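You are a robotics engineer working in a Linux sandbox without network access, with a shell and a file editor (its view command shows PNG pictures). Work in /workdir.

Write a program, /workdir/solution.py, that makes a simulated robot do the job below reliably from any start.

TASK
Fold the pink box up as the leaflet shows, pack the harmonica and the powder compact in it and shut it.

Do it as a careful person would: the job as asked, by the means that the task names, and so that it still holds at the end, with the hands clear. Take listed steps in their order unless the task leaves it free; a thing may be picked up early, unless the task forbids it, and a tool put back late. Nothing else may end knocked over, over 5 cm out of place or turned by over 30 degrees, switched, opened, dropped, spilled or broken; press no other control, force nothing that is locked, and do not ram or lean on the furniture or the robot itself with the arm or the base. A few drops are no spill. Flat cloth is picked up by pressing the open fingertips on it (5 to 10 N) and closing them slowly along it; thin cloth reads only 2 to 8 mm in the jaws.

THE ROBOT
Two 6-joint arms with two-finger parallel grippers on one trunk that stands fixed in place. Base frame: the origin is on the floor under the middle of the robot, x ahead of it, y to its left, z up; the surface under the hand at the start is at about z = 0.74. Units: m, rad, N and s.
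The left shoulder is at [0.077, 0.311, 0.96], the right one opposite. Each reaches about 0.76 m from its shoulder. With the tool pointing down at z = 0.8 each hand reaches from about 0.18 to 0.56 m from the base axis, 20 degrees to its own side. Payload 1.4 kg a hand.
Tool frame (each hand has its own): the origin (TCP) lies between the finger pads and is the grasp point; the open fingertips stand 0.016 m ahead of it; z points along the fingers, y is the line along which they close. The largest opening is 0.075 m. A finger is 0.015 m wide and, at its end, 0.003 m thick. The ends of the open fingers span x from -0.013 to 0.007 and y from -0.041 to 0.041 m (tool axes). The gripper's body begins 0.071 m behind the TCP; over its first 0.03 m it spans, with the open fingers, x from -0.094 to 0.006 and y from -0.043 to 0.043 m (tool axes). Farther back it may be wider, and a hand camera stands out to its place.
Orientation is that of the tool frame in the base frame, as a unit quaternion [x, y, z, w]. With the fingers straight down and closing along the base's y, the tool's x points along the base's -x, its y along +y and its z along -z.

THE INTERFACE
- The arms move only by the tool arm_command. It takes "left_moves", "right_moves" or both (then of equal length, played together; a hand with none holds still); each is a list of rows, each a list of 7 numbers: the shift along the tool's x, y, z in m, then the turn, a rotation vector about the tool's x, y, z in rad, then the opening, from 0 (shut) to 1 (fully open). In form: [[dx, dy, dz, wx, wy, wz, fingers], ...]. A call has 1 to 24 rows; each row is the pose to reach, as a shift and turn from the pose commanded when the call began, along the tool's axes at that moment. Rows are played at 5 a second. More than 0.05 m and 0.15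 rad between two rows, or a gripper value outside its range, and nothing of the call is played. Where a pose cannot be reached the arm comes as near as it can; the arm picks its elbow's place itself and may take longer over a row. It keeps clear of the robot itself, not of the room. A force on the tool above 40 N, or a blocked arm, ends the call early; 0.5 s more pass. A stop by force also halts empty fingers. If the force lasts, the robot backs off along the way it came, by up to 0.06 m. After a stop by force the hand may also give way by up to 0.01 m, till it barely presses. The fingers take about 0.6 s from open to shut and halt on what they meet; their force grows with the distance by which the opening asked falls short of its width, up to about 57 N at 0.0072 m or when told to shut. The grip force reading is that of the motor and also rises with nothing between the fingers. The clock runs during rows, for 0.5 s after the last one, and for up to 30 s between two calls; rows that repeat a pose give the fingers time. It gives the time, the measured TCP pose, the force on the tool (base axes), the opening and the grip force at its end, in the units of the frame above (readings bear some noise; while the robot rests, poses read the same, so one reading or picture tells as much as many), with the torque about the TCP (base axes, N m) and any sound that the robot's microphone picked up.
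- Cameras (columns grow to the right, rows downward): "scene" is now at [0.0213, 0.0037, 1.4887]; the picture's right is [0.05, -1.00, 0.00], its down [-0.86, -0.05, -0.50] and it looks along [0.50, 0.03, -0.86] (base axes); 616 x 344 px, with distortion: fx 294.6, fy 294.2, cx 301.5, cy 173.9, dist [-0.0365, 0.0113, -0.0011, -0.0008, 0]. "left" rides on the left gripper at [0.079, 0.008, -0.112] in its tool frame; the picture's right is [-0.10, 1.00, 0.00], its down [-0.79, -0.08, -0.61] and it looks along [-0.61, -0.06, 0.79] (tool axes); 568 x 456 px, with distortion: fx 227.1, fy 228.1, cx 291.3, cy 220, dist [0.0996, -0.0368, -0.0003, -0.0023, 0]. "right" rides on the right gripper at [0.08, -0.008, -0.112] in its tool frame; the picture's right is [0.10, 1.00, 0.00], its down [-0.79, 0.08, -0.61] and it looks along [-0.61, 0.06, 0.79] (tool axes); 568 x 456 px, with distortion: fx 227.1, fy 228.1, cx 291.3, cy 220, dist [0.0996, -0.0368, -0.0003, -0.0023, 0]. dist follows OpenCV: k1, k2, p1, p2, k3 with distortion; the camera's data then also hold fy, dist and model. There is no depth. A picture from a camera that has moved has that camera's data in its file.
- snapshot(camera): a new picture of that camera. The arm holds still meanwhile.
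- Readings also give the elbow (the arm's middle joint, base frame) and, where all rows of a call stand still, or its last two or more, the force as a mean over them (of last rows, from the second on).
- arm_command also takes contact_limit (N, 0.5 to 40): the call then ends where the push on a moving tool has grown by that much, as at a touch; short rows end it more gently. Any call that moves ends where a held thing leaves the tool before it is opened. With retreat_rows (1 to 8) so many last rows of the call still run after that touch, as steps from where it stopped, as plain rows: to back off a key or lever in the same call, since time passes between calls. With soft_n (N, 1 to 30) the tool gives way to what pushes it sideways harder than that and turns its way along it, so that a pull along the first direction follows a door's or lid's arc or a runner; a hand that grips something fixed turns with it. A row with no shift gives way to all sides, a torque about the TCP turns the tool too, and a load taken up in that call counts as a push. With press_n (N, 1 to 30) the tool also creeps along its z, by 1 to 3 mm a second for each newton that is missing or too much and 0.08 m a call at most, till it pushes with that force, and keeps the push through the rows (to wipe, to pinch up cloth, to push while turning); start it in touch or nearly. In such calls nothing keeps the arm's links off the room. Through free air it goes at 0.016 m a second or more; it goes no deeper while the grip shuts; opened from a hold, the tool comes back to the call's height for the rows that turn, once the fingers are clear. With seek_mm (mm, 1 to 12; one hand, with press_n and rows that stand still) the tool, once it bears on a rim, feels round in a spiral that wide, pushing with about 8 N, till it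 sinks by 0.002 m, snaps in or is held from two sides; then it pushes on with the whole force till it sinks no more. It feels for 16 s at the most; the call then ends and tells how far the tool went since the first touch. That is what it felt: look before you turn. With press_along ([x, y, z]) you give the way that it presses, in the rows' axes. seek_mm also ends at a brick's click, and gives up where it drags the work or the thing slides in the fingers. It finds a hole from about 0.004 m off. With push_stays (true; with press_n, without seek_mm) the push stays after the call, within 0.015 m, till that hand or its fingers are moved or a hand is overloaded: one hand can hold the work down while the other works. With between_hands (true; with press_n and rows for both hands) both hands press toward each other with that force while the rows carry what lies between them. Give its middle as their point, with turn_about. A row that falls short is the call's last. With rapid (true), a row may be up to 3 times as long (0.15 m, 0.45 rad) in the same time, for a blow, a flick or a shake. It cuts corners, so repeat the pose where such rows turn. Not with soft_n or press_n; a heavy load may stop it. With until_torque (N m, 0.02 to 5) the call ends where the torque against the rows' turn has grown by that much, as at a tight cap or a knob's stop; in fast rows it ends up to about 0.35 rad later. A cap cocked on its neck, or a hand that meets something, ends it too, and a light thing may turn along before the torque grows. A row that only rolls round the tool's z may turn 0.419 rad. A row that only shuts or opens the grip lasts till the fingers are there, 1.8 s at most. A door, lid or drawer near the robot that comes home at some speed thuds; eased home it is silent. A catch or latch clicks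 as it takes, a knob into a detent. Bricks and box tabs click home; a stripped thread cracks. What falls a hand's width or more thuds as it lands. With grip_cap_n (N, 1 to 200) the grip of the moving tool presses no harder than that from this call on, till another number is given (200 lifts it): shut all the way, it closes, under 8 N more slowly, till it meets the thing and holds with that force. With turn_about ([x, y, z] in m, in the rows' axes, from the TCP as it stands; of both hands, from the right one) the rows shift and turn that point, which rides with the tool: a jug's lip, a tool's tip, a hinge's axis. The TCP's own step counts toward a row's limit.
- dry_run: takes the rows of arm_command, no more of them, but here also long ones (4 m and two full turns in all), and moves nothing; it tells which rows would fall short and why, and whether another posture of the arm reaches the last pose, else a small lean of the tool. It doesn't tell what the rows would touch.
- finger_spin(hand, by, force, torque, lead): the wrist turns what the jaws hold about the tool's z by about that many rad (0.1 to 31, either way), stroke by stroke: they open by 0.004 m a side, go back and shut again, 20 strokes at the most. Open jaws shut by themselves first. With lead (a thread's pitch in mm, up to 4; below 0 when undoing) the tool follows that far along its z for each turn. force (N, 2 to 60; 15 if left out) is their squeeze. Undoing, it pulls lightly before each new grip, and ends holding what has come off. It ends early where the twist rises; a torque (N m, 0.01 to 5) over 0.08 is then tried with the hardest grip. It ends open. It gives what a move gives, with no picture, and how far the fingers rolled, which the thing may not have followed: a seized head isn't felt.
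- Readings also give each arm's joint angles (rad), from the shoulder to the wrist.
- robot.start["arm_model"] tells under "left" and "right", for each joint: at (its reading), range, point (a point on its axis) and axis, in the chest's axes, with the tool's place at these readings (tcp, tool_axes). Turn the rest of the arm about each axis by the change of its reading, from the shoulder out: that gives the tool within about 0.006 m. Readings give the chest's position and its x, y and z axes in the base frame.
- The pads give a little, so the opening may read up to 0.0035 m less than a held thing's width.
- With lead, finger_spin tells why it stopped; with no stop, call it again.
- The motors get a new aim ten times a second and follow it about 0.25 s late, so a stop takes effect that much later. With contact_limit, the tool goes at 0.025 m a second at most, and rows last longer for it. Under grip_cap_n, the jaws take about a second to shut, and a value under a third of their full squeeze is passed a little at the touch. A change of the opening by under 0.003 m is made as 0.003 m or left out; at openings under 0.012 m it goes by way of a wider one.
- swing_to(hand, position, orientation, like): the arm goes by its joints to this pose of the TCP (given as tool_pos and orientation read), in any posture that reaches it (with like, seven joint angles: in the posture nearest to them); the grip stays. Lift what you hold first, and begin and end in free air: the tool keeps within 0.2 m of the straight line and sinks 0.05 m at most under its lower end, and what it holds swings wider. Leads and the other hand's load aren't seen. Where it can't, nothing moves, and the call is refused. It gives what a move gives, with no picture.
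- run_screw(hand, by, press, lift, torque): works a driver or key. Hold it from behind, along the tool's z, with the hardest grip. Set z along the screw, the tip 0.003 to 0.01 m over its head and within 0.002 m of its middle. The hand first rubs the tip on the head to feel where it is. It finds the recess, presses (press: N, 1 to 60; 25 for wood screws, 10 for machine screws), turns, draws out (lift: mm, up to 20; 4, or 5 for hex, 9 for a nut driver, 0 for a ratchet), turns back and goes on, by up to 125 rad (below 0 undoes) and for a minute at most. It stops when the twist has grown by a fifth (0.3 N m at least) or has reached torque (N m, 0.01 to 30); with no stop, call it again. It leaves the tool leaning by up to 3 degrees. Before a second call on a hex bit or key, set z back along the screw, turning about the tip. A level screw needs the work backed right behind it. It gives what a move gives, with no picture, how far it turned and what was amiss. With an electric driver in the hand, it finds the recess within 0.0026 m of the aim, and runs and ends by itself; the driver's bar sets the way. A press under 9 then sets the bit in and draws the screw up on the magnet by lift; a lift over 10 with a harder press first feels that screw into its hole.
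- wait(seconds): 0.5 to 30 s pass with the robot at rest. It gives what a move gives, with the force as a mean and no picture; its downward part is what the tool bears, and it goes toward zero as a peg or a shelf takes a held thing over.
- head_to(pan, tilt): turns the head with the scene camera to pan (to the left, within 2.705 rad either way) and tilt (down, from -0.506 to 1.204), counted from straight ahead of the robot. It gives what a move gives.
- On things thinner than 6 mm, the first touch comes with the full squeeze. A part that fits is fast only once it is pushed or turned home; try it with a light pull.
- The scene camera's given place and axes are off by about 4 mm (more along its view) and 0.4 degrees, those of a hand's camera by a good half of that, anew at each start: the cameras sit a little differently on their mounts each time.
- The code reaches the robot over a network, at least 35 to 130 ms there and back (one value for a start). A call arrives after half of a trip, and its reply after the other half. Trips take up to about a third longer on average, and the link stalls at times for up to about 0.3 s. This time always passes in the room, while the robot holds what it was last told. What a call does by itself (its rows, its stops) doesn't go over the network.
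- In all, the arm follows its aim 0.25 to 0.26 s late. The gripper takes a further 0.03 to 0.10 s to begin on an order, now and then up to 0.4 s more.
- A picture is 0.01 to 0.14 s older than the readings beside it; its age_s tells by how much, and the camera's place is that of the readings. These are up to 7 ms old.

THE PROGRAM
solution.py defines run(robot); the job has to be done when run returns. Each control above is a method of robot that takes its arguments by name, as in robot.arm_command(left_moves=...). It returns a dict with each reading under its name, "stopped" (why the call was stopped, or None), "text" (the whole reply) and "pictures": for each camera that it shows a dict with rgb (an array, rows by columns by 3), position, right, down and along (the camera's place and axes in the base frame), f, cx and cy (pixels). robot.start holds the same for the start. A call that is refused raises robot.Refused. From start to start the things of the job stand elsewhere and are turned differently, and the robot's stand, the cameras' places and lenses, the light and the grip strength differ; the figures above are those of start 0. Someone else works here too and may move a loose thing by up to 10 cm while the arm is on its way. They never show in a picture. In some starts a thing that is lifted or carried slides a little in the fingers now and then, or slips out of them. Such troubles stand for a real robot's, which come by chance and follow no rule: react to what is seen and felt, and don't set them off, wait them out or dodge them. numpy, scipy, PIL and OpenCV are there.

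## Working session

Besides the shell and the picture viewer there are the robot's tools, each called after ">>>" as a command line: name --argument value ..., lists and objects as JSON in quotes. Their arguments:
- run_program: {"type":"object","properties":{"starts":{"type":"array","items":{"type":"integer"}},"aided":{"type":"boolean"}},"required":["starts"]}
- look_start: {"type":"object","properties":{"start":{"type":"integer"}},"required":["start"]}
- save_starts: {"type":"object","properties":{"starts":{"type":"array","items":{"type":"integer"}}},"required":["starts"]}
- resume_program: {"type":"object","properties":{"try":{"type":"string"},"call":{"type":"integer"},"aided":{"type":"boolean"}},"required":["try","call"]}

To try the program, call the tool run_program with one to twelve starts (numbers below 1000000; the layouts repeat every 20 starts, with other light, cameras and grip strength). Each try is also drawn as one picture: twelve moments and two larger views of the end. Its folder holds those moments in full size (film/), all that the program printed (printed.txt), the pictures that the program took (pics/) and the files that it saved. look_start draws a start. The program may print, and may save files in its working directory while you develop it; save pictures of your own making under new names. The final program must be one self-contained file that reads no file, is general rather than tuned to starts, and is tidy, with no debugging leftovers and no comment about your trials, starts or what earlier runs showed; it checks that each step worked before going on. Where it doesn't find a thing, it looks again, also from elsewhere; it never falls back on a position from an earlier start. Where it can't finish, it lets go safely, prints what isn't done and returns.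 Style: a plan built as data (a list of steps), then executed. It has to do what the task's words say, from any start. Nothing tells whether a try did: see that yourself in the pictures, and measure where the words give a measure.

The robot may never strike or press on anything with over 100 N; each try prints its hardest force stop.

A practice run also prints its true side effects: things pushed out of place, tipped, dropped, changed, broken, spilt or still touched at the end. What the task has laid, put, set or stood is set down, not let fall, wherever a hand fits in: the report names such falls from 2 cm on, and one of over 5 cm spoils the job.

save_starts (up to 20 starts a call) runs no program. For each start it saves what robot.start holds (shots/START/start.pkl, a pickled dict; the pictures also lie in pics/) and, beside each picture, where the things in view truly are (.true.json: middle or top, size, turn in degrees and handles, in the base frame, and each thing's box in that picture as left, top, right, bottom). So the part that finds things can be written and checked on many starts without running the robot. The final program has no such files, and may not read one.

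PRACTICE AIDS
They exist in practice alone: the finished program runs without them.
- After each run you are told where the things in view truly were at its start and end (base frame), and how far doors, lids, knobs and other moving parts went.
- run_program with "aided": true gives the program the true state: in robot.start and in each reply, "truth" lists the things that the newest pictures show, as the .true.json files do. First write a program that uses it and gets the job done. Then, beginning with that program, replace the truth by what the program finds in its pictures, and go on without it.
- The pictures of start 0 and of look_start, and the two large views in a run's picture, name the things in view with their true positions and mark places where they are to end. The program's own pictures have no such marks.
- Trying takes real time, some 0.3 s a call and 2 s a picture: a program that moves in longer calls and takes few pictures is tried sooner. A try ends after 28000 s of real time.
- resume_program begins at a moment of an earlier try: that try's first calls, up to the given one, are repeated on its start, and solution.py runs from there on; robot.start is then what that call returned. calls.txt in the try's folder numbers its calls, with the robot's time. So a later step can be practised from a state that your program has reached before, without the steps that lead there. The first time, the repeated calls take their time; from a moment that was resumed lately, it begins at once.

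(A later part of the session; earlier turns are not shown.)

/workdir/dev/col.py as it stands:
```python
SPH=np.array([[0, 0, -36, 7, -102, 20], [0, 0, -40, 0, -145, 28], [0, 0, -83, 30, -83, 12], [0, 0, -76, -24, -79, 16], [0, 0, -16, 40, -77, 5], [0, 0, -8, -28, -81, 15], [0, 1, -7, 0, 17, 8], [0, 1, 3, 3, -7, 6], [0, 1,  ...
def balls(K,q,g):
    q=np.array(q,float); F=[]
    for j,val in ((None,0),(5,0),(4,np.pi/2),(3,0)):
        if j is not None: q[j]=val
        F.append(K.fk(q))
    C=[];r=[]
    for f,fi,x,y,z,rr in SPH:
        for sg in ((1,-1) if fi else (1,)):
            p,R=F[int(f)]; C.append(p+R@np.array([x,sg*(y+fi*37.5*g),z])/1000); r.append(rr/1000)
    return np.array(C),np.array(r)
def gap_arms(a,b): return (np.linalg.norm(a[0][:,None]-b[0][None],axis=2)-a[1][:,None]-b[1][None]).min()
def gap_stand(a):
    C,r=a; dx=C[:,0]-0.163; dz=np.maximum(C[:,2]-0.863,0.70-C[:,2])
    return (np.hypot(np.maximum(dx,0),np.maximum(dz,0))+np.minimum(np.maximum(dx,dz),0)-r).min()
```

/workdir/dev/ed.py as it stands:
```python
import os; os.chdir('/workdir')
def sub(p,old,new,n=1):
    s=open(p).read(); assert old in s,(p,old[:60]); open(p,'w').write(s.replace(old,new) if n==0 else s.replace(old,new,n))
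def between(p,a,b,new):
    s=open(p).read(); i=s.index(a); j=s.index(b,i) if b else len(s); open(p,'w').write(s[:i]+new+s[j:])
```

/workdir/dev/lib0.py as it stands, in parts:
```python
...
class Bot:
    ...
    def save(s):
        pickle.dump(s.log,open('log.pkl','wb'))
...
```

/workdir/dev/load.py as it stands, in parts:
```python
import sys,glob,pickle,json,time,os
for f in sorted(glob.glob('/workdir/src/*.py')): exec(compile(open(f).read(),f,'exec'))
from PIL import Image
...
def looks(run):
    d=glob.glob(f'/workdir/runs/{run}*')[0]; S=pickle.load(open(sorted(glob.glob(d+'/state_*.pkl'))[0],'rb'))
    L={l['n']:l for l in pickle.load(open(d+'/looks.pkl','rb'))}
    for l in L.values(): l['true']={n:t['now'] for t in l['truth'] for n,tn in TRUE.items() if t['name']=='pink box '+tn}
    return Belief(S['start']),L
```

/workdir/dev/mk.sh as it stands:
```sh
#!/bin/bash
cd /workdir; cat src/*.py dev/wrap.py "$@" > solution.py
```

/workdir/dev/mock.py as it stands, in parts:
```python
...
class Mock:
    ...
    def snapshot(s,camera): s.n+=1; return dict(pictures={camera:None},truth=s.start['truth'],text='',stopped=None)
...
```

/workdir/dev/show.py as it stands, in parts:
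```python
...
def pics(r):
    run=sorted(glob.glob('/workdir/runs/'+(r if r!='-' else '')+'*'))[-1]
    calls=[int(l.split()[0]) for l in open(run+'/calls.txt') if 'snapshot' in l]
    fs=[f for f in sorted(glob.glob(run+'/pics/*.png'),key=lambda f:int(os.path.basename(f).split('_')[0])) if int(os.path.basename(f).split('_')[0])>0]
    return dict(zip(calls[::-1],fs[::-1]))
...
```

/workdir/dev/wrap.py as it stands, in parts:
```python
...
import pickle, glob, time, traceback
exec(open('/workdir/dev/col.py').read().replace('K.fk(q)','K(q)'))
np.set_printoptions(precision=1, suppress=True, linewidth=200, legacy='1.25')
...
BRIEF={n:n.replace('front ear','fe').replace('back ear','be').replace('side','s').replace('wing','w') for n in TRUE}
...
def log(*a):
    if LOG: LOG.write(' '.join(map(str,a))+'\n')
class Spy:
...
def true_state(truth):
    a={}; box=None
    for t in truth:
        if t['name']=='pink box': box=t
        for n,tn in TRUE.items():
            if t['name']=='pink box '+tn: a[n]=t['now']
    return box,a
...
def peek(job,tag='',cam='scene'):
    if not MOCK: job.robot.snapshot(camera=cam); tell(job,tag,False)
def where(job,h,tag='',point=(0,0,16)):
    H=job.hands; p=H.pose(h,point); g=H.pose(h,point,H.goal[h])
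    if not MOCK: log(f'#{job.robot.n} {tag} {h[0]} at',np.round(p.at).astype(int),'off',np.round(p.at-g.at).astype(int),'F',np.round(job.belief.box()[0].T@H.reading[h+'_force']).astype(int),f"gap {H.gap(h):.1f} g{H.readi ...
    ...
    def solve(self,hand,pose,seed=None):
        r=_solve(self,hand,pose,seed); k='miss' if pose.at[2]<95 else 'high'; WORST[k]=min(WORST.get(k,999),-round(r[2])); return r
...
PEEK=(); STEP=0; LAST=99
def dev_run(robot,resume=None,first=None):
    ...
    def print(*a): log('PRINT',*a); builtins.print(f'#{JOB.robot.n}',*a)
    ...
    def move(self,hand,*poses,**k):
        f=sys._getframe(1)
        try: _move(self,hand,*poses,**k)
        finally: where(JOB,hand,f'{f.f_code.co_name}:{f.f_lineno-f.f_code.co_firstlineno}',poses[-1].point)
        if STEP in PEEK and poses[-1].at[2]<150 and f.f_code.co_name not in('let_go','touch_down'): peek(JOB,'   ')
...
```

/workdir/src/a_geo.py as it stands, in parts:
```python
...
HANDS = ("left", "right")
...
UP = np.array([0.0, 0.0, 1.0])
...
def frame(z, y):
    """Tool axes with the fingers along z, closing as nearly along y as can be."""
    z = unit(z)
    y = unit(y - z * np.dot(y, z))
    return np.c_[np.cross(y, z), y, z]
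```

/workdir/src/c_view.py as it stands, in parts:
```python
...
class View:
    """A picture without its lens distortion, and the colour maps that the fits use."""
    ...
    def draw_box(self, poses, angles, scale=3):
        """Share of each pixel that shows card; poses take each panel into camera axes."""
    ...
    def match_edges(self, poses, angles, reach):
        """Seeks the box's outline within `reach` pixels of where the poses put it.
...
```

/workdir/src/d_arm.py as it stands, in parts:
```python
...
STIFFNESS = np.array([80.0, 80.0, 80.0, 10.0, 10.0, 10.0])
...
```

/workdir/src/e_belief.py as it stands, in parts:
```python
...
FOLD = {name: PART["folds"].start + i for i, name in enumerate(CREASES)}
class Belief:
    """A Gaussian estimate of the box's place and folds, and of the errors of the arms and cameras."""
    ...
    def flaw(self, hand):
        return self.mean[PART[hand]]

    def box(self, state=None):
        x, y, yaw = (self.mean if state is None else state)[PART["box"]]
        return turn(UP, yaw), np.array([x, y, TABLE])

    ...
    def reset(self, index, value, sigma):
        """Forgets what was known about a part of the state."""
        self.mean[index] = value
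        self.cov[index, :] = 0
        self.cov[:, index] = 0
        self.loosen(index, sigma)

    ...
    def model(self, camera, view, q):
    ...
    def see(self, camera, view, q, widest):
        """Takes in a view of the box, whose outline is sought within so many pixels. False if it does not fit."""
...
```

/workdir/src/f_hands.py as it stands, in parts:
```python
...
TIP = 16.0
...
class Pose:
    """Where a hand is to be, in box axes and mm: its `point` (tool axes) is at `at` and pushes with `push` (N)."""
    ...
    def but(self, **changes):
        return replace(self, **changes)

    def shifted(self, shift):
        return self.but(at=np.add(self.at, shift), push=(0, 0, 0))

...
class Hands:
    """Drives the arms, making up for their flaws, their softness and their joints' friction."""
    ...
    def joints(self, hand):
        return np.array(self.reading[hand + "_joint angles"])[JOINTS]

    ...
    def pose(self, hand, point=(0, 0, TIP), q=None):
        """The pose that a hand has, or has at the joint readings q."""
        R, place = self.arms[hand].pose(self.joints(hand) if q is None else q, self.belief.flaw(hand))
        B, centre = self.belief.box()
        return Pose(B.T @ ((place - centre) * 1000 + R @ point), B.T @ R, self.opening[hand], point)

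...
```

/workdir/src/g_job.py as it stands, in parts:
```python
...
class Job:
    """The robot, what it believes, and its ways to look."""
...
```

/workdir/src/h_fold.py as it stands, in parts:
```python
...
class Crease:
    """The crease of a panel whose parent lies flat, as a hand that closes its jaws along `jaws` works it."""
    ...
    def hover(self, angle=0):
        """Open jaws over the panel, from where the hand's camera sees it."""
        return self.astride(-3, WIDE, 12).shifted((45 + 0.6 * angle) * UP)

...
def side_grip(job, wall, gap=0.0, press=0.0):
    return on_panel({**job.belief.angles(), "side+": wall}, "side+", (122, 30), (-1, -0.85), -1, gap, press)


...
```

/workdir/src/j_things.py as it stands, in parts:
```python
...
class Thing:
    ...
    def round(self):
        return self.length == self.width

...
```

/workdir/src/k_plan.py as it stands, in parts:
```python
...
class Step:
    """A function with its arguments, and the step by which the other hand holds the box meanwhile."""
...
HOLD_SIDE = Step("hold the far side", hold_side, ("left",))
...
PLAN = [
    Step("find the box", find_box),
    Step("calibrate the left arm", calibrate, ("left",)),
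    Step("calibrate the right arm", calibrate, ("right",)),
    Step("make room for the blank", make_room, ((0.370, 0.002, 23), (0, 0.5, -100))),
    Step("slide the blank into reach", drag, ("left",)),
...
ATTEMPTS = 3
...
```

>>> resume_program --try "074_start0" --call 243 --aided true

```text
start 0: the program ran to its end; ended at 461 s after 35 calls; force stops 0; side effects: none; picture: runs/075_start0/film.png
truly, at the start (base frame, m): pink box middle [0.389, -0.023, 0.741], turned 36.0 degrees; harmonica middle [0.61, 0.224, 0.749], turned -73.0 degrees; pink box inside top [0.388, -0.022, 0.743], turned 36.0 degrees; powder compact middle [0.628, -0.155, 0.748], turned -79.0 degrees; cedar ring middle [0.385, 0.505, 0.79], turned -81.0 degrees; folded orange t-shirt middle [0.386, 0.51, 0.771], turned -89.0 degrees; pink box left side middle [0.299, -0.089, 0.741], turned to 0.0 degrees (shut 90.0, open 0.0); folded red t-shirt middle [0.385, 0.502, 0.75], turned -91.0 degrees; pink box left front ear middle [0.36, -0.171, 0.741], turned to -0.0 degrees (shut 90.0, open 0.0); pink box left back ear middle [0.239, -0.006, 0.741], turned to 0.0 degrees (shut 90.0, open 0.0); pink box front wall middle [0.452, -0.109, 0.741], turned to -0.0 degrees (shut 90.0, open 0.0); pink box wall top middle [0.471, -0.135, 0.741], turned to -0.0 degrees (shut 90.0, open 0.0); pink box inner wall middle [0.49, -0.162, 0.741], turned to -0.0 degrees (shut 90.0, open 0.0); pink box back wall middle [0.327, 0.063, 0.741], turned to -0.0 degrees (shut 90.0, open 0.0); pink box lid flap middle [0.21, 0.222, 0.741], turned to 0.0 degrees (shut 90.0, open 0.0); pink box right side middle [0.479, 0.043, 0.741], turned to -0.0 degrees (shut 90.0, open 0.0)
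truly, at the end (base frame, m): pink box middle [0.37, 0.031, 0.741], turned 20.0 degrees; harmonica middle [0.61, 0.224, 0.749], turned -73.0 degrees; pink box inside top [0.369, 0.032, 0.743], turned 20.0 degrees; powder compact middle [0.628, -0.155, 0.748], turned -79.0 degrees; cedar block middle [0.345, -0.435, 0.779], turned -73.0 degrees; brush middle [0.42, -0.435, 0.784], turned -88.0 degrees; folded grey shorts middle [0.386, -0.432, 0.763], turned -89.0 degrees; pink box lid flap middle [0.267, 0.317, 0.742], turned to 0.2 degrees (shut 90.0, open 0.0); cedar ring middle [0.385, 0.505, 0.79], turned -81.0 degrees; folded black shorts middle [0.373, -0.442, 0.747], turned -91.0 degrees; folded orange t-shirt middle [0.386, 0.51, 0.771], turned -89.0 degrees; pink box right lid wing middle [0.392, 0.263, 0.742], turned to 0.2 degrees (shut 90.0, open 0.0); pink box lid middle [0.3, 0.226, 0.741], turned to -0.0 degrees (shut 90.0, open 0.0); folded red t-shirt middle [0.385, 0.502, 0.75], turned -91.0 degrees; pink box left lid wing middle [0.205, 0.196, 0.742], turned to 0.1 degrees (shut 90.0, open 0.0); pink box back wall middle [0.334, 0.131, 0.742], turned to 0.0 degrees (shut 90.0, open 0.0)
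truly, parts that move: pink box left side turns from 90 (shut) to 0 (open) degrees: 0 at the start, 0 to 151 on the way, 89.1 at the end; pink box left front ear turns from 90 (shut) to 0 (open) degrees: -0 at the start, -34.2 to 162.1 on the way, 89.6 at the end; pink box left back ear turns from 90 (shut) to 0 (open) degrees: 0 at the start, -34.5 to 172 on the way, 91.1 at the end; pink box front wall turns from 90 (shut) to 0 (open) degrees: -0 at the start, -0.2 to 90.5 on the way, 89.7 at the end; pink box wall top turns from 90 (shut) to 0 (open) degrees: -0 at the start, -0 to 98.5 on the way, 70 at the end; pink box inner wall turns from 90 (shut) to 0 (open) degrees: -0 at the start, -0 to 109.6 on the way, 107 at the end; pink box back wall turns from 90 (shut) to 0 (open) degrees: -0 at the start, -1.3 to 0.2 on the way, 0 at the end; pink box lid flap turns from 90 (shut) to 0 (open) degrees: 0 at the start, 0 to 0.2 on the way, 0.2 at the end
#276 Trouble while trying to press the tabs home: the tabs do not click home
#276 GAVE UP 15
```

```bash
cd /workdir; cat > dev/lg.sh <<'EOF'
#!/bin/bash
# lg.sh RUN [from-regex [to-regex]]
r=$(ls -d /workdir/runs/${1#-}* | tail -1)
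grep -v "touch_down\|let_go\|#[0-9]*     box([-0-9,]*)$" $r/log.txt | cut -c1-170 | sed -n "/${2:-.}/,/${3:-NEVER}/p"
EOF
chmod +x dev/lg.sh; dev/lg.sh -
```

```text
== 14 exp @243 t=407.7
#244 begin box(370,31,20) fe-=90 front=90 inner=110 rim=71 s-=89 fe+=90
#245 exp:4 r at [-36 -69  14] off [2 4 5] F [1 2 2] gap 9.0 g14
#246 cap14 box(370,31,20)
#247 exp:4 r at [-36 -69  14] off [2 4 5] F [2 2 0] gap 9.2 g7
#248 cap8 box(370,31,20)
#249 exp:4 r at [-36 -69  14] off [2 4 5] F [1 0 1] gap 9.2 g7
#250 cap4 box(370,31,20)
#251 exp:5 r at [-36 -70  14] off [2 3 5] F [0 1 1] gap 30.1 g0
#252 open box(370,31,20)
== 15 press the tabs home @252 t=414.6
#260 r(53, 82) box(370,31,20) err[-5.8 -2.3 -0.5] rim=70/85 inner=108/95
#263 seat_tabs:7 r at [-14 -72  62] off [-4  0 -1] F [ 0 -1 22] gap 0.0 g42
#264 seat_tabs:8 r at [-10 -72 134] off [ 0 -1  1] F [ 1  0 -2] gap 0.0 g42
#266 r(54, 80) box(370,31,20) err[-3.9 -4.1 -0.8] rim=70/85 inner=107/95
#269 seat_tabs:7 r at [ 37 -73  60] off [-3 -2 -3] F [ 0  0 21] gap 0.0 g42
#270 seat_tabs:8 r at [ 40 -73 132] off [ 0 -1 -1] F [-2  1 -2] gap 0.0 g42
#272 r(54, 82) box(370,31,20) err[-4.9 -2.1 -0.6] rim=70/85 inner=107/95
#275 seat_tabs:7 r at [-45 -73  61] off [-5 -2 -2] F [-2 -1 22] gap 0.0 g42
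#276 seat_tabs:8 r at [-39 -72 132] off [ 1 -1 -1] F [ 0  1 -4] gap 0.0 g42
PRINT Trouble while trying to press the tabs home: the tabs do not click home
PRINT GAVE UP 15
#278 final box(370,31,20)
```

```bash
cd /workdir; python3 - <<'EOF'
import pickle,glob
for r in ('060','061','074_start0'):
    for f in glob.glob(f'/workdir/runs/{r}*/printed.txt'):
        print(f); print(''.join(l[:150] if len(l)<150 else l[:150]+'\n' for l in open(f) if any(w in l for w in('rim=','click','squeeze','roll r'))))
L=pickle.load(open('/workdir/runs/075_start0/looks.pkl','rb'))
for t in L[0]['truth']: print({k:v for k,v in t.items() if k in('name','now','centre','size')})
EOF
```

```text
/workdir/runs/060_start10/printed.txt
#183 roll r at [-40.8 -54.7  52.9] off [-2.8 -0.1 -4.6] F [-2.9 -3.4  5.6] gap 21.3 g3
#184  box(355,22,18) fe-=91 rim=95 front=90 inner=37 fe+=90 s-=90
#185 roll r at [-39.9 -52.   47. ] off [-1.9  2.3 -0.4] F [ 0.9 -3.3  8.9] gap 21.5 g4
#186  box(355,22,18) rim=98 inner=43
#187 roll r at [-39.9 -48.5  37.4] off [-1.9  1.8  2.6] F [-1.5 -4.2  6.9] gap 25.0 g2
#189 roll r at [-38.5 -44.9  22.8] off [-0.5  2.1  1.3] F [-4.3 -4.3  6.5] gap 28.5 g3
#191 roll r at [-37.9 -42.2  14.2] off [0.1 2.3 3.8] F [-0.5 -3.4  7.6] gap 32.3 g3
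#193 squeeze r at [-37.3 -72.9  14.2] off [0.7 0.1 5.2] F [3.1 1.3 1.8] gap 8.5 g52
#194  box(354,23,18) inner=102 rim=78

/workdir/runs/061_start10/printed.txt
#204 r(48, 85) box(355,23,18) err[-0.4 -2.9  0.5] rim=80/82 inner=99/98
  #206 ! heard: click, click
#211  box(355,23,18) rim=84 inner=96

/workdir/runs/074_start0/printed.txt
#267 Trouble while trying to press the tabs home: the tabs do not click home
#287 Trouble while trying to press the tabs home: the tabs do not click home
#307 Trouble while trying to press the tabs home: the tabs do not click home

{'name': 'pink box', 'centre': [0.37, 0.031, 0.741], 'size': [0.163, 0.153, 0.003]}
{'name': 'pink box inside', 'size': [0.136, 0.116]}
{'name': 'powder compact', 'centre': [0.628, -0.155, 0.748], 'size': [0.056, 0.056, 0.017]}
{'name': 'pink box wall top', 'centre': [0.395, -0.038, 0.802], 'now': 69.8}
{'name': 'pink box inner wall', 'centre': [0.393, -0.034, 0.774], 'now': 107.8}
{'name': 'pink box front wall', 'centre': [0.396, -0.041, 0.771], 'now': 89.8}
{'name': 'pink box right front ear', 'centre': [0.443, -0.021, 0.771], 'now': 89.6}
{'name': 'pink box left side', 'centre': [0.293, 0.003, 0.771], 'now': 89.2}
{'name': 'pink box right side', 'centre': [0.446, 0.058, 0.771], 'now': 90.5}
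{'name': 'pink box left back ear', 'centre': [0.296, 0.081, 0.771], 'now': 91.1}
{'name': 'pink box right back ear', 'centre': [0.394, 0.116, 0.771], 'now': 91.5}
{'name': 'pink box back wall', 'centre': [0.334, 0.131, 0.742], 'now': 0.1}
{'name': 'pink box lid flap', 'centre': [0.267, 0.316, 0.742], 'now': 0.2}
{'name': 'cedar ring', 'centre': [0.385, 0.505, 0.79], 'size': [0.048, 0.048, 0.016]}
{'name': 'folded orange t-shirt', 'centre': [0.386, 0.51, 0.771], 'size': [0.189, 0.229, 0.021]}
{'name': 'pink box right lid wing', 'centre': [0.392, 0.263, 0.742], 'now': 0.2}
```

```bash
cd /workdir; python3 dev/show.py 074_start0 251:190,110,390,190 257:170,110,370,190 061/204:190,110,390,190 075/260:190,110,390,190
```

```text
(no output)
```

View /workdir/v/a.png

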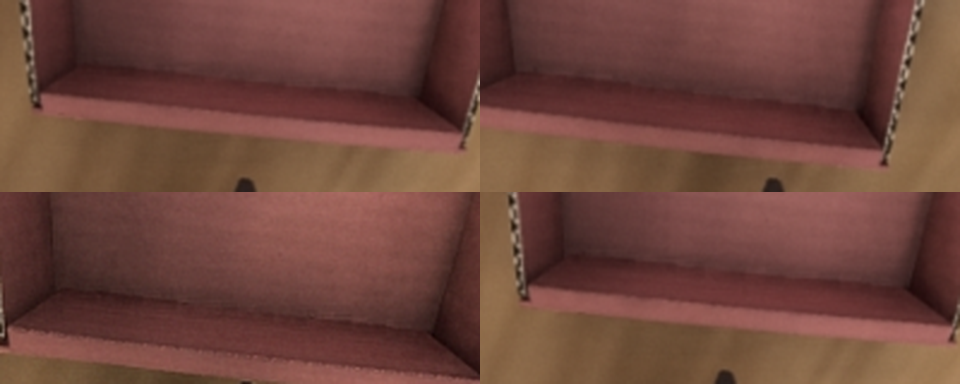

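```bash
cd /workdir; cat > dev/x1.py <<'EOF'
def fine(job,tag):
    job.robot.snapshot(camera='scene'); b,a=true_state(job.robot.truth); log('    ',tag,{BRIEF[k]:a[k] for k in('front','rim','inner','side+','side-','front ear+','front ear-') if k in a})
def exp(job,hand):
    H=job.hands; fine(job,'begin')
    home=H.pose(hand,q=H.goal[hand]).but(gap=0)
    H.move(hand,home.but(gap=30),rest=2,grip_cap_n=200); fine(job,'open')
    inner=Pose((home.at[0],-64,8),home.axes,30,(0,15,TIP))
    H.move(hand,inner.shifted(6*V),rest=1); fine(job,'near')
    for f in (3,6,10):
        H.move(hand,inner.but(push=-f*V),rest=2); fine(job,f'push{f}')
    H.move(hand,inner.shifted(8*V),inner.shifted((0,8,75)),rest=1); fine(job,'off')
    for v in(-70,-66):
        rim=Pose((-38,v,63),frame(-UP,V),0)
        H.move(hand,rim.shifted(15*UP)); 
        for f in(5,12,22):
            H.move(hand,rim.but(push=-f*UP),mm=4,rest=2); fine(job,f'press{f}')
    H.move(hand,rim,rim.shifted(40*UP)); fine(job,'up')
PLAN[14:14]=[Step('exp',exp,('right',),HOLD_SIDE)]
LAST=14; ATTEMPTS=1
def run(robot): dev_run(robot,('074_start0',243))
EOF
dev/mk.sh dev/x1.py
```

```text
(no output)
```

>>> resume_program --try "074_start0" --call 243 --aided true

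```text
start 0: the program ran to its end; ended at 442 s after 36 calls; force stops 0; side effects: none; picture: runs/076_start0/film.png
truly, at the start (base frame, m): pink box middle [0.389, -0.023, 0.741], turned 36.0 degrees; harmonica middle [0.61, 0.224, 0.749], turned -73.0 degrees; pink box inside top [0.388, -0.022, 0.743], turned 36.0 degrees; powder compact middle [0.628, -0.155, 0.748], turned -79.0 degrees; cedar ring middle [0.385, 0.505, 0.79], turned -81.0 degrees; folded orange t-shirt middle [0.386, 0.51, 0.771], turned -89.0 degrees; pink box left side middle [0.299, -0.089, 0.741], turned to 0.0 degrees (shut 90.0, open 0.0); folded red t-shirt middle [0.385, 0.502, 0.75], turned -91.0 degrees; pink box left front ear middle [0.36, -0.171, 0.741], turned to -0.0 degrees (shut 90.0, open 0.0); pink box left back ear middle [0.239, -0.006, 0.741], turned to 0.0 degrees (shut 90.0, open 0.0); pink box front wall middle [0.452, -0.109, 0.741], turned to -0.0 degrees (shut 90.0, open 0.0); pink box wall top middle [0.471, -0.135, 0.741], turned to -0.0 degrees (shut 90.0, open 0.0); pink box inner wall middle [0.49, -0.162, 0.741], turned to -0.0 degrees (shut 90.0, open 0.0); pink box back wall middle [0.327, 0.063, 0.741], turned to -0.0 degrees (shut 90.0, open 0.0); pink box lid flap middle [0.21, 0.222, 0.741], turned to 0.0 degrees (shut 90.0, open 0.0); pink box right side middle [0.479, 0.043, 0.741], turned to -0.0 degrees (shut 90.0, open 0.0)
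truly, at the end (base frame, m): pink box middle [0.373, 0.028, 0.741], turned 22.0 degrees; harmonica middle [0.61, 0.224, 0.749], turned -73.0 degrees; pink box inside top [0.373, 0.029, 0.743], turned 22.0 degrees; powder compact middle [0.628, -0.155, 0.748], turned -79.0 degrees; cedar block middle [0.345, -0.435, 0.779], turned -73.0 degrees; brush middle [0.42, -0.435, 0.784], turned -88.0 degrees; folded grey shorts middle [0.386, -0.432, 0.763], turned -89.0 degrees; pink box lid flap middle [0.261, 0.31, 0.742], turned to 0.2 degrees (shut 90.0, open 0.0); folded black shorts middle [0.373, -0.442, 0.747], turned -91.0 degrees; cedar ring middle [0.385, 0.505, 0.79], turned -81.0 degrees; folded orange t-shirt middle [0.386, 0.51, 0.771], turned -89.0 degrees; pink box right lid wing middle [0.388, 0.26, 0.742], turned to 0.2 degrees (shut 90.0, open 0.0); pink box lid middle [0.297, 0.22, 0.742], turned to -0.1 degrees (shut 90.0, open 0.0); folded red t-shirt middle [0.385, 0.502, 0.75], turned -91.0 degrees; pink box left lid wing middle [0.203, 0.187, 0.742], turned to 0.1 degrees (shut 90.0, open 0.0); pink box back wall middle [0.334, 0.127, 0.742], turned to 0.0 degrees (shut 90.0, open 0.0)
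truly, parts that move: pink box left side turns from 90 (shut) to 0 (open) degrees: 0 at the start, 0 to 89.3 on the way, 89.1 at the end; pink box left front ear turns from 90 (shut) to 0 (open) degrees: -0 at the start, -0 to 89.6 on the way, 89.6 at the end; pink box left back ear turns from 90 (shut) to 0 (open) degrees: 0 at the start, 0 to 91.1 on the way, 91.1 at the end; pink box front wall turns from 90 (shut) to 0 (open) degrees: -0 at the start, -0 to 90 on the way, 89.8 at the end; pink box wall top turns from 90 (shut) to 0 (open) degrees: -0 at the start, -0 to 70.6 on the way, 69.7 at the end; pink box inner wall turns from 90 (shut) to 0 (open) degrees: -0 at the start, -0 to 109.6 on the way, 108 at the end; pink box back wall turns from 90 (shut) to 0 (open) degrees: -0 at the start, -0 to 0.1 on the way, 0 at the end; pink box lid flap turns from 90 (shut) to 0 (open) degrees: 0 at the start, 0 to 0.2 on the way, 0.2 at the end
#272 reached the end 272
```

```bash
cd /workdir; dev/lg.sh - | tr -d "'"
```

```text
== 14 exp @243 t=407.7
     begin {front: 90.0, rim: 70.6, inner: 109.6, s+: 90.4, s-: 89.3, fe-: 89.6}
#245 exp:3 r at [-36 -70  14] off [2 3 5] F [1 1 0] gap 30.4 g0
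     open {front: 89.9, rim: 69.5, inner: 109.1, s+: 90.5, s-: 89.3, fe-: 89.6}
#247 exp:5 r at [-37 -55  10] off [1 3 2] F [-3 -1  2] gap 30.4 g0
     near {front: 89.9, rim: 69.5, inner: 109.0, s+: 90.5, s-: 89.2, fe-: 89.6}
#249 exp:7 r at [-37 -66  10] off [ 1 -2  2] F [3 4 0] gap 30.7 g2
     push3 {front: 89.9, rim: 69.4, inner: 109.2, s+: 90.5, s-: 89.2, fe-: 89.6}
#251 exp:7 r at [-37 -68  10] off [ 1 -4  2] F [-1  4  0] gap 30.7 g1
     push6 {front: 89.9, rim: 69.4, inner: 109.2, s+: 90.5, s-: 89.2, fe-: 89.6}
#253 exp:7 r at [-33 -75  10] off [  5 -11   2] F [ 1  8 -1] gap 31.0 g4
     push10 {front: 89.9, rim: 69.4, inner: 109.2, s+: 90.5, s-: 89.2, fe-: 89.6}
#255 exp:8 r at [-37 -58  81] off [ 1 -2 -2] F [ 1  0 -2] gap 30.4 g0
     off {front: 89.9, rim: 69.4, inner: 109.2, s+: 90.4, s-: 89.2, fe-: 89.6}
#257 exp:11 r at [-37 -70  77] off [ 1  0 -1] F [-1 -1  3] gap 0.0 g44
#258 exp:13 r at [-39 -71  65] off [-1 -1  2] F [ 3  1 10] gap 0.0 g44
     press5 {front: 89.9, rim: 69.7, inner: 108.8, s+: 90.4, s-: 89.2, fe-: 89.6}
#260 exp:13 r at [-39 -71  64] off [-1 -1  1] F [ 0 -1 16] gap 0.0 g43
     press12 {front: 89.8, rim: 69.9, inner: 108.6, s+: 90.4, s-: 89.2, fe-: 89.6}
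#262 exp:13 r at [-39 -72  63] off [-1 -2  0] F [ 2  0 24] gap 0.0 g44
     press22 {front: 89.8, rim: 70.0, inner: 108.4, s+: 90.5, s-: 89.2, fe-: 89.6}
#264 exp:11 r at [-39 -68  74] off [-1 -2 -4] F [-1  0 -2] gap 0.0 g44
#265 exp:13 r at [-39 -66  51] off [ -1   0 -12] F [-2  0  2] gap 0.0 g44
     press5 {front: 89.9, rim: 69.5, inner: 108.7, s+: 90.5, s-: 89.2, fe-: 89.6}
#267 exp:13 r at [-40 -64  41] off [ -2   2 -22] F [-1  0  4] gap 0.0 g44
     press12 {front: 89.9, rim: 69.6, inner: 108.6, s+: 90.5, s-: 89.2, fe-: 89.6}
#269 exp:13 r at [-42 -60  25] off [ -4   6 -38] F [1 3 6] gap 0.0 g44
     press22 {front: 89.8, rim: 69.6, inner: 108.5, s+: 90.5, s-: 89.2, fe-: 89.6}
#271 exp:14 r at [-39 -63 101] off [-1  3 -2] F [ 0  1 -3] gap 0.0 g44
     up {front: 89.8, rim: 69.6, inner: 108.4, s+: 90.5, s-: 89.1, fe-: 89.6}
== end @272 t=430.7
PRINT reached the end 272
#279 final box(373,28,22)
```

```bash
cd /workdir; cat > dev/x1.py <<'EOF'
def fine(job,tag):
    job.robot.snapshot(camera='scene'); b,a=true_state(job.robot.truth); log('    ',tag,{BRIEF[k]:a[k] for k in('front','rim','inner','side+','side-','front ear+','front ear-') if k in a})
def exp(job,hand):
    H=job.hands
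    home=H.pose(hand,q=H.goal[hand]).but(gap=0)
    for a in (88,85):
        H.move('left',side_grip(job,a,0,16),rest=2); fine(job,f'side{a}')
    H.move(hand,home.but(gap=30),rest=2,grip_cap_n=200); fine(job,'open')
    H.move('left',side_grip(job,82,0,16),rest=2); fine(job,f'side82')
PLAN[14:14]=[Step('exp',exp,('right',),HOLD_SIDE)]
LAST=15; ATTEMPTS=1
def run(robot): dev_run(robot,('074_start0',243))
EOF
dev/mk.sh dev/x1.py
```

```text
(no output)
```

>>> resume_program --try "074_start0" --call 243 --aided true

```text
start 0: the program ran to its end; ended at 461 s after 35 calls; force stops 0; side effects: none; picture: runs/077_start0/film.png
truly, at the start (base frame, m): pink box middle [0.389, -0.023, 0.741], turned 36.0 degrees; harmonica middle [0.61, 0.224, 0.749], turned -73.0 degrees; pink box inside top [0.388, -0.022, 0.743], turned 36.0 degrees; powder compact middle [0.628, -0.155, 0.748], turned -79.0 degrees; cedar ring middle [0.385, 0.505, 0.79], turned -81.0 degrees; folded orange t-shirt middle [0.386, 0.51, 0.771], turned -89.0 degrees; pink box left side middle [0.299, -0.089, 0.741], turned to 0.0 degrees (shut 90.0, open 0.0); folded red t-shirt middle [0.385, 0.502, 0.75], turned -91.0 degrees; pink box left front ear middle [0.36, -0.171, 0.741], turned to -0.0 degrees (shut 90.0, open 0.0); pink box left back ear middle [0.239, -0.006, 0.741], turned to 0.0 degrees (shut 90.0, open 0.0); pink box front wall middle [0.452, -0.109, 0.741], turned to -0.0 degrees (shut 90.0, open 0.0); pink box wall top middle [0.471, -0.135, 0.741], turned to -0.0 degrees (shut 90.0, open 0.0); pink box inner wall middle [0.49, -0.162, 0.741], turned to -0.0 degrees (shut 90.0, open 0.0); pink box back wall middle [0.327, 0.063, 0.741], turned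 to -0.0 degrees (shut 90.0, open 0.0); pink box lid flap middle [0.21, 0.222, 0.741], turned to 0.0 degrees (shut 90.0, open 0.0); pink box right side middle [0.479, 0.043, 0.741], turned to -0.0 degrees (shut 90.0, open 0.0)
truly, at the end (base frame, m): pink box middle [0.37, 0.031, 0.741], turned 20.0 degrees; harmonica middle [0.61, 0.224, 0.749], turned -73.0 degrees; pink box inside top [0.37, 0.032, 0.743], turned 20.0 degrees; powder compact middle [0.628, -0.155, 0.748], turned -79.0 degrees; cedar block middle [0.345, -0.435, 0.779], turned -73.0 degrees; brush middle [0.42, -0.435, 0.784], turned -88.0 degrees; folded grey shorts middle [0.386, -0.432, 0.763], turned -89.0 degrees; pink box lid flap middle [0.268, 0.317, 0.742], turned to 0.2 degrees (shut 90.0, open 0.0); cedar ring middle [0.385, 0.505, 0.79], turned -81.0 degrees; folded black shorts middle [0.373, -0.442, 0.747], turned -91.0 degrees; folded orange t-shirt middle [0.386, 0.51, 0.771], turned -89.0 degrees; pink box lid middle [0.301, 0.226, 0.741], turned to -0.0 degrees (shut 90.0, open 0.0); pink box right lid wing middle [0.393, 0.263, 0.742], turned to 1.4 degrees (shut 90.0, open 0.0); folded red t-shirt middle [0.385, 0.502, 0.75], turned -91.0 degrees; pink box left lid wing middle [0.206, 0.196, 0.742], turned to 0.1 degrees (shut 90.0, open 0.0); pink box back wall middle [0.335, 0.131, 0.741], turned to 0.0 degrees (shut 90.0, open 0.0)
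truly, parts that move: pink box left side turns from 90 (shut) to 0 (open) degrees: 0 at the start, 0 to 90.4 on the way, 87.8 at the end; pink box left front ear turns from 90 (shut) to 0 (open) degrees: -0 at the start, -0 to 89.6 on the way, 86.6 at the end; pink box left back ear turns from 90 (shut) to 0 (open) degrees: 0 at the start, 0 to 91.1 on the way, 91.1 at the end; pink box front wall turns from 90 (shut) to 0 (open) degrees: -0 at the start, -0 to 90 on the way, 50.1 at the end; pink box wall top turns from 90 (shut) to 0 (open) degrees: -0 at the start, -0 to 72.5 on the way, 54.7 at the end; pink box inner wall turns from 90 (shut) to 0 (open) degrees: -0 at the start, -0 to 109.6 on the way, 62.2 at the end; pink box back wall turns from 90 (shut) to 0 (open) degrees: -0 at the start, -0.5 to 1.9 on the way, 0 at the end; pink box lid flap turns from 90 (shut) to 0 (open) degrees: 0 at the start, 0 to 0.2 on the way, 0.2 at the end
#276 Trouble while trying to press the tabs home: the tabs do not click home
#276 GAVE UP 15
```

```bash
cd /workdir; dev/lg.sh - | tr -d "'"
```

```text
== 14 exp @243 t=407.7
#244 exp:4 l at [83 35 37] off [ 0  5 -5] F [-3  1 16] gap 1.9 g57
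     side88 {front: 90.0, rim: 70.6, inner: 109.5, s+: 88.5, s-: 89.3, fe-: 89.6}
#246 exp:4 l at [84 35 37] off [-1  5 -4] F [-7  3 17] gap 2.4 g57
     side85 {front: 89.9, rim: 70.6, inner: 109.5, s+: 88.1, s-: 89.3, fe-: 89.6}
#248 exp:5 r at [-36 -67  15] off [2 6 6] F [1 3 1] gap 29.5 g1
     open {front: 89.0, rim: 71.4, inner: 95.6, s+: 87.9, s-: 89.1, fe-: 89.5}
#250 exp:6 l at [88 35 37] off [ 1  5 -5] F [-5  1 17] gap 1.9 g57
     side82 {front: 89.0, rim: 72.5, inner: 95.0, s+: 87.8, s-: 89.0, fe-: 89.5}
== 15 press the tabs home @251 t=413.7
#259 r(21, 80) REJECTED box(370,31,20) err[-1.3 -6.7 -0.4] inner=57/95 rim=50/85 front=52/90 s+=82/90
#260 s(175, 345) box(370,31,20) err[-0.7 -2.8 -0.7] inner=57/95 rim=50/85 front=52/90 s+=82/89
#263 seat_tabs:7 r at [-12 -68  64] off [-2  4  1] F [-1  1 21] gap 0.0 g44
#264 seat_tabs:8 r at [-11 -70 135] off [-1  2  2] F [ 1  1 -1] gap 0.0 g44
#266 r(38, 81) box(370,31,20) err[ 0.2 -1.9 -1. ] inner=61/95 rim=52/85 front=52/90 s+=84/89
#269 seat_tabs:7 r at [ 36 -71  59] off [-4  0 -4] F [ 0  1 21] gap 0.0 g44
#270 seat_tabs:8 r at [ 40 -71 132] off [ 0  1 -1] F [ 1  1 -2] gap 0.0 g44
#272 r(39, 81) box(370,31,20) err[-1.1  1.5 -0.7] inner=63/95 rim=54/85 front=51/90 s+=88/89
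#275 seat_tabs:7 r at [-45 -73  59] off [-5 -1 -4] F [ 0  0 20] gap 0.0 g44
#276 seat_tabs:8 r at [-39 -73 131] off [ 1 -1 -2] F [ 1  0 -2] gap 0.0 g44
PRINT Trouble while trying to press the tabs home: the tabs do not click home
PRINT GAVE UP 15
#278 final box(370,31,20)
```

```bash
cd /workdir; cat > /tmp/e.py <<'EOF'
exec(open('/workdir/dev/ed.py').read())
between('dev/wrap.py',"        f=sys._getframe(1)",None,'''        f=sys._getframe(1); name=f.f_code.co_name
        for part in [[p] for p in poses] if name in SPLIT else [poses]:
            try: _move(self,hand,*part,**k)
            finally: where(JOB,hand,f'{name}:{f.f_lineno-f.f_code.co_firstlineno}',part[-1].point)
            if name in SPLIT or STEP in PEEK and part[-1].at[2]<150 and name not in('let_go','touch_down'): peek(JOB,'   ',hand if name in HANDCAM else 'scene')
    Hands.move=move
SPLIT=HANDCAM=()
''')
EOF
python3 /tmp/e.py; cat > dev/x1.py <<'EOF'
LAST=10; ATTEMPTS=1; SPLIT=HANDCAM=('flatten_ear',)
def run(robot): dev_run(robot,('074_start8',163))
EOF
dev/mk.sh dev/x1.py
```

```text
(no output)
```

>>> resume_program --try "074_start8" --call 163 --aided true

```text
start 8: the program ran to its end; ended at 332 s after 52 calls; force stops 0; side effects: none; picture: runs/078_start8/film.png
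truly, at the start (base frame, m): pink box middle [0.368, -0.034, 0.741], turned 27.0 degrees; harmonica middle [0.581, 0.255, 0.749], turned -178.0 degrees; pink box inside top [0.367, -0.032, 0.743], turned 27.0 degrees; powder compact middle [0.563, -0.15, 0.748], turned -111.0 degrees; cedar ring middle [0.335, 0.505, 0.79], turned -81.0 degrees; folded orange t-shirt middle [0.336, 0.51, 0.771], turned -89.0 degrees; folded red t-shirt middle [0.335, 0.502, 0.75], turned -91.0 degrees; cedar block middle [0.295, -0.435, 0.779], turned -73.0 degrees; brush middle [0.37, -0.435, 0.784], turned -88.0 degrees; folded grey shorts middle [0.336, -0.432, 0.763], turned -89.0 degrees; folded black shorts middle [0.323, -0.442, 0.747], turned -91.0 degrees; blue shorts middle [0.571, 0.48, 0.775], its own corners (two of the hem, then the upper outer ends) [[0.522, 0.496, 0.745], [0.564, 0.38, 0.745], [0.605, 0.429, 0.745], [0.602, 0.473, 0.745]], the middle of its top edge [0.665, 0.509, 0.749], 26% lying open; tub middle [0.567, 0.48, 0.777], turned -90.0 degrees; pink box lid flap middle [0.231, 0.237, 0.741], turned to 0.0 degrees (shut 90.0, open 0.0); green t-shirt middle [0.57, -0.401, 0.776], its own corners (two of the hem, then the upper outer ends) [[0.491, -0.405, 0.745], [0.563, -0.397, 0.745], [0.619, -0.499, 0.745], [0.515, -0.324, 0.745]], the middle of its top edge [0.654, -0.424, 0.749], 21% lying open; pink box left front ear middle [0.315, -0.175, 0.741], turned to -0.0 degrees (shut 90.0, open 0.0)
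truly, at the end (base frame, m): pink box middle [0.369, 0.014, 0.742], turned 21.0 degrees; harmonica middle [0.581, 0.255, 0.749], turned -178.0 degrees; pink box inside top [0.369, 0.016, 0.743], turned 21.0 degrees; powder compact middle [0.563, -0.15, 0.748], turned -111.0 degrees; cedar block middle [0.295, -0.435, 0.779], turned -73.0 degrees; brush middle [0.37, -0.435, 0.784], turned -88.0 degrees; folded grey shorts middle [0.336, -0.432, 0.763], turned -89.0 degrees; cedar ring middle [0.335, 0.505, 0.79], turned -81.0 degrees; folded black shorts middle [0.323, -0.442, 0.747], turned -91.0 degrees; pink box lid flap middle [0.258, 0.297, 0.742], turned to 0.1 degrees (shut 90.0, open 0.0); folded orange t-shirt middle [0.336, 0.51, 0.771], turned -89.0 degrees; folded red t-shirt middle [0.335, 0.502, 0.75], turned -91.0 degrees; pink box right lid wing middle [0.385, 0.247, 0.742], turned to 0.3 degrees (shut 90.0, open 0.0); pink box lid middle [0.293, 0.207, 0.741], turned to 0.0 degrees (shut 90.0, open 0.0); pink box left lid wing middle [0.2, 0.174, 0.742], turned to 0.1 degrees (shut 90.0, open 0.0); pink box right back ear middle [0.418, 0.142, 0.771], turned to -18.1 degrees (shut 90.0, open 0.0)
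truly, parts that move: pink box lid flap turns from 90 (shut) to 0 (open) degrees: 0 at the start, 0 to 0.1 on the way, 0.1 at the end; pink box left front ear turns from 90 (shut) to 0 (open) degrees: -0 at the start, -36 to 162.2 on the way, 86.4 at the end; pink box inner wall turns from 90 (shut) to 0 (open) degrees: -0 at the start, -0.6 to 15.3 on the way, -0.2 at the end; pink box wall top turns from 90 (shut) to 0 (open) degrees: -0 at the start, -0 to 14.2 on the way, 1 at the end; pink box right lid wing turns from 90 (shut) to 0 (open) degrees: 0 at the start, 0 to 0.3 on the way, 0.3 at the end; pink box lid turns from 90 (shut) to 0 (open) degrees: -0 at the start, -0.4 to 2 on the way, 0 at the end; pink box back wall turns from 90 (shut) to 0 (open) degrees: -0 at the start, -1.8 to 0.3 on the way, -0 at the end; pink box right back ear turns from 90 (shut) to 0 (open) degrees: 0 at the start, -37.6 to 0.2 on the way, -18.1 at the end
#208 Trouble while trying to fold the near back ear in: the back ear- slipped from the finger
#208 GAVE UP 10
```

```bash
cd /workdir; dev/lg.sh - | head -24
```

```text
== 10 fold the near back ear in @163 t=276.4
#172 flatten_ear:11 l at [-112  119   85] off [2 0 4] F [1 0 3] gap 0.0 g40
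#174 l(113, 246) box(367,15,22) err[-2.6 -6.5 -0.3] inner=-0/18
#175 flatten_ear:13 l at [-109  119   40] off [4 0 4] F [1 1 2] gap 0.0 g40
#177 flatten_ear:13 l at [-90 121  39] off [0 2 3] F [-4  4  2] gap 0.0 g40
#178     box(367,15,22) be-=-3 s-=89
#179 flatten_ear:13 l at [-64 114  40] off [ 7 -3  4] F [-3  3 -2] gap 0.0 g40
#180     box(367,15,22) be-=35 s-=92
#181 flatten_ear:13 l at [-44  95  42] off [  6 -10   6] F [-5  5  0] gap 0.0 g40
#182     box(367,15,22) be-=82
#183 flatten_ear:13 l at [-32  87  48] off [ 16 -14  12] F [ 4 -1  0] gap 48.2 g1
#184     box(368,15,22) be-=87 s-=89
#185 flatten_ear:13 l at [-36  87  48] off [13 12 12] F [1 9 8] gap 42.2 g0
#187 flatten_ear:13 l at [-48  88  48] off [ 9 39 12] F [ 1 14 11] gap 29.5 g0
#188     box(368,15,22) s-=91
#189 flatten_ear:16 l at [-75  89  47] off [ 5 42 11] F [ 3  3 10] gap 0.0 g39
#191 flatten_ear:18 l at [-71  90  47] off [-5 43 11] F [-4 11 10] gap 17.8 g0
#193 flatten_ear:18 l at [-69  90  47] off [-25  27  11] F [-5 -1 10] gap 40.3 g0
#195 flatten_ear:18 l at [-51  95  41] off [-9  8  5] F [-2 -2  2] gap 47.8 g0
#196     box(369,14,22) be-=84
#197 flatten_ear:18 l at [-38  86  80] off [ 4 -1  4] F [ 0  0 -1] gap 59.6 g0
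#198     box(369,14,22) be-=50 s-=88
#199 flatten_ear:18 l at [-38  34  80] off [ 4 -1  4] F [ 0  4 -1] gap 59.6 g0
#201 flatten_ear:18 l at [-39  35  40] off [3 0 4] F [1 0 1] gap 59.6 g0
```

```bash
cd /workdir; cat > /tmp/g.py <<'EOF'
import sys,glob,pickle,types
M=types.ModuleType('sol'); sys.modules['sol']=M; G=M.__dict__
exec(''.join(open(f).read() for f in sorted(glob.glob('/workdir/src/*.py'))),G); globals().update({k:v for k,v in G.items() if k[0]!='_'})
exec(open('/workdir/dev/col.py').read().replace('K.fk(q)','K(q)'))
np.set_printoptions(precision=2,suppress=True,linewidth=200)
S=pickle.load(open('/workdir/runs/074_start8/state_77.pkl','rb'))
class R: start=S['start']
job=Job(R); job.belief.mean=S['mean']; job.hands.__dict__.update(S['H']); H=job.hands
def bl(h,q,g): return balls(lambda q:H.arms[h].pose(q)[::-1],q,g/75)
print({h:H.belief.flaw(h)*np.r_[[57.3]*6,[1000]*3,57.3,57.3] for h in HANDS})
print({h:(H.joints(h),H.load[h]/STIFFNESS) for h in HANDS})
c=Crease('side+',45,U); q=H.solve('left',c.hover().shifted(60*UP))[0]; print(q)
count=2+int(abs(q-H.goal['left']).max()/0.11)
for s in np.linspace(H.goal['left'],q,count+1):
    a=bl('left',s,75); out=[]
    for r in (H.joints('right'),H.goal['right']+H.load['right']/STIFFNESS):
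        b=bl('right',r,0); D=np.linalg.norm(a[0][:,None]-b[0][None],axis=2)-a[1][:,None]-b[1][None]; i,j=np.unravel_index(D.argmin(),D.shape); out.append((round(D.min()*1000),i,j,np.round(a[0][i]*1000),np.round(b[0][j]*1000)))
    print(out)
print(SPH.astype(int).tolist())
EOF
python3 /tmp/g.py
```

```text
{'left': array([-0.31, -0.67,  1.11, -0.94, -0.85, -0.17, -2.01,  0.15,  0.59,  0.33, -0.09]), 'right': array([-0.13, -0.67,  1.22,  0.88,  1.81,  0.44,  5.25,  3.82,  1.59, -0.18,  0.02])}
{'left': (array([ 1.03,  0.51,  1.52,  1.11,  1.64, -0.14]), array([0., 0., 0., 0., 0., 0.])), 'right': (array([ 0.34,  0.95,  1.42,  0.78,  1.1 , -0.07]), array([ 0.  ,  0.11,  0.05, -0.1 ,  0.18, -0.05]))}
[ 0.52  0.96  0.89  1.33  1.54 -0.66]
[(62, np.int64(18), np.int64(22), array([ 294., -102., 1059.]), array([ 399., -174., 1056.])), (66, np.int64(18), np.int64(23), array([ 294., -102., 1059.]), array([ 349., -223., 1064.]))]
[(37, np.int64(18), np.int64(22), array([ 332.,  -97., 1056.]), array([ 399., -174., 1056.])), (48, np.int64(18), np.int64(22), array([ 332.,  -97., 1056.]), array([ 404., -173., 1015.]))]
[(27, np.int64(18), np.int64(22), array([ 370.,  -87., 1052.]), array([ 399., -174., 1056.])), (35, np.int64(18), np.int64(22), array([ 370.,  -87., 1052.]), array([ 404., -173., 1015.]))]
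[(36, np.int64(18), np.int64(22), array([ 407.,  -74., 1047.]), array([ 399., -174., 1056.])), (40, np.int64(18), np.int64(22), array([ 407.,  -74., 1047.]), array([ 404., -173., 1015.]))]
[(45, np.int64(18), np.int64(21), array([ 443.,  -56., 1042.]), array([ 447., -166., 1009.])), (61, np.int64(18), np.int64(22), array([ 443.,  -56., 1042.]), array([ 404., -173., 1015.]))]
[(53, np.int64(18), np.int64(20), array([ 477.,  -35., 1036.]), array([ 487., -152.,  972.])), (86, np.int64(3), np.int64(20), array([411., -26., 954.]), array([ 479., -155.,  919.]))]
[(75, np.int64(18), np.int64(20), array([ 510.,  -10., 1029.]), array([ 487., -152.,  972.])), (91, np.int64(15), np.int64(20), array([412., -32., 921.]), array([ 479., -155.,  919.]))]
[(99, np.int64(15), np.int64(2), array([438.,  -9., 915.]), array([495., -77., 844.])), (102, np.int64(15), np.int64(20), array([438.,  -9., 915.]), array([ 479., -155.,  919.]))]
[[0, 0, -36, 7, -102, 20], [0, 0, -40, 0, -145, 28], [0, 0, -83, 30, -83, 12], [0, 0, -76, -24, -79, 16], [0, 0, -16, 40, -77, 5], [0, 0, -8, -28, -81, 15], [0, 1, -7, 0, 17, 8], [0, 1, 3, 3, -7, 6], [0, 1, 2, 16, -51, 9], [0, 1, -48, 21, -33, 1], [0, 1, -90, 21, -51, 2], [0, 0, 86, -1, -122, 12], [1, 0, -47, 2, -172, 29], [2, 0, -115, -3, -163, 32], [2, 0, -114, -2, -192, 28], [3, 0, -42, -1, -234, 48], [3, 0, -37, -1, -290, 37], [3, 0, -35, 7, -357, 33], [3, 0, -8, -22, -437, 35]]
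```

```bash
cd /workdir; cat > dev/redo.py <<'EOF'
"""offline replay of looks: from redo import *; for L in looks(run): ..."""
import sys,glob,pickle,types,os; sys.path.insert(0,'/workdir/dev')
from PIL import Image
import show as SHOW
M=types.ModuleType('sol'); sys.modules['sol']=M; G=M.__dict__
exec(''.join(open(f).read() for f in sorted(glob.glob('/workdir/src/*.py'))),G); globals().update({k:v for k,v in G.items() if k[0]!='_'})
np.set_printoptions(precision=1,suppress=True,linewidth=200,legacy='1.25')
TRUE={'side+':'right side','side-':'left side','front ear+':'right front ear','front ear-':'left front ear','back ear+':'right back ear','back ear-':'left back ear','front':'front wall','rim':'wall top','inner':'inner wall','back':'back wall','lid':'lid','flap':'lid flap','wing+':'right lid wing','wing-':'left lid wing'}
def true_state(truth):
    a={}; box=None
    for t in truth:
        if t['name']=='pink box': box=t
        for n,tn in TRUE.items():
            if t['name']=='pink box '+tn: a[n]=t['now']
    return box,a
def looks(run):
    d=sorted(glob.glob(f'/workdir/runs/{run}*'))[-1]; P=SHOW.pics(run); start=pickle.load(open(sorted(glob.glob(d+'/state_*.pkl'))[0],'rb'))['start']
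    out={}
    for L in pickle.load(open(d+'/looks.pkl','rb')):
        L['file']=P[L['n']]; L['start']=start; out[L['n']]=L
    return out
def setup(L):
    b=Belief(L['start']); b.mean,b.cov=L['prior'][0].copy(),L['prior'][1].copy()
    return b,View({**L['pic'],'rgb':np.array(Image.open(L['file']).convert('RGB'))})
def overlay(b,view,L,out):
    im=np.clip(view.rgb,0,255).astype(np.uint8).copy(); poses,angles=b.model(L['camera'],view,L['q'])(b.mean)
    cover=view.draw_box(poses,angles)[0]; im=cv2.resize(im,None,fx=2,fy=2); e=cv2.Canny(cv2.resize((cover*255).astype(np.uint8),None,fx=2,fy=2),80,160)>0; im[e]=(0,255,255)
    for p in view.match_edges(poses,angles,3)[1]: cv2.circle(im,tuple(np.round(p*2+.5).astype(int)),2,(0,0,255),-1)
    Image.fromarray(im).save(out)
EOF
cat > /tmp/g.py <<'EOF'
import sys; sys.path.insert(0,'/workdir/dev')
from redo import *
for run in('074_start8','074_start0'):
  for n,L in looks(run).items():
    for name in('side-','side+','inner'):
        i=FOLD[name]
        if abs(L['prior'][1][i,i]-9)<1e-6 and L['prior'][0][i]<30:
            out=[]
            for m,s in((12,4),(12,8),(4,8),(20,8)):
                b,v=setup(L); b.reset(i,m,s); b.see(L['camera'],v,L['q'],16); out.append((round(b.mean[i],1),round(b.cov[i,i]**.5,1)))
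            a=true_state(L['truth'])[1]; print(run,n,name,a.get(name),a.get('rim'),out)
EOF
python3 /tmp/g.py
```

```text
074_start8 65 side- 14.0 0.7 [(14.5, 1.6), (15.0, 1.6), (4.5, 3.6), (15.5, 1.6)]
074_start8 103 side+ 11.6 0.8 [(10.3, 2.7), (8.6, 3.6), (4.5, 3.8), (10.9, 3.2)]
074_start8 136 inner -0.3 1.0 [(13.3, 2.7), (2.8, 1.8), (1.6, 1.4), (18.0, 2.6)]
074_start0 94 side- 13.8 0.6 [(11.9, 3.3), (14.7, 2.1), (3.8, 3.7), (15.4, 2.0)]
074_start0 123 side+ 12.5 0.7 [(12.1, 2.6), (12.2, 3.1), (5.2, 4.2), (14.4, 2.8)]
074_start0 156 inner 3.6 0.7 [(14.0, 2.4), (7.2, 2.5), (5.0, 1.3), (16.3, 2.3)]
```

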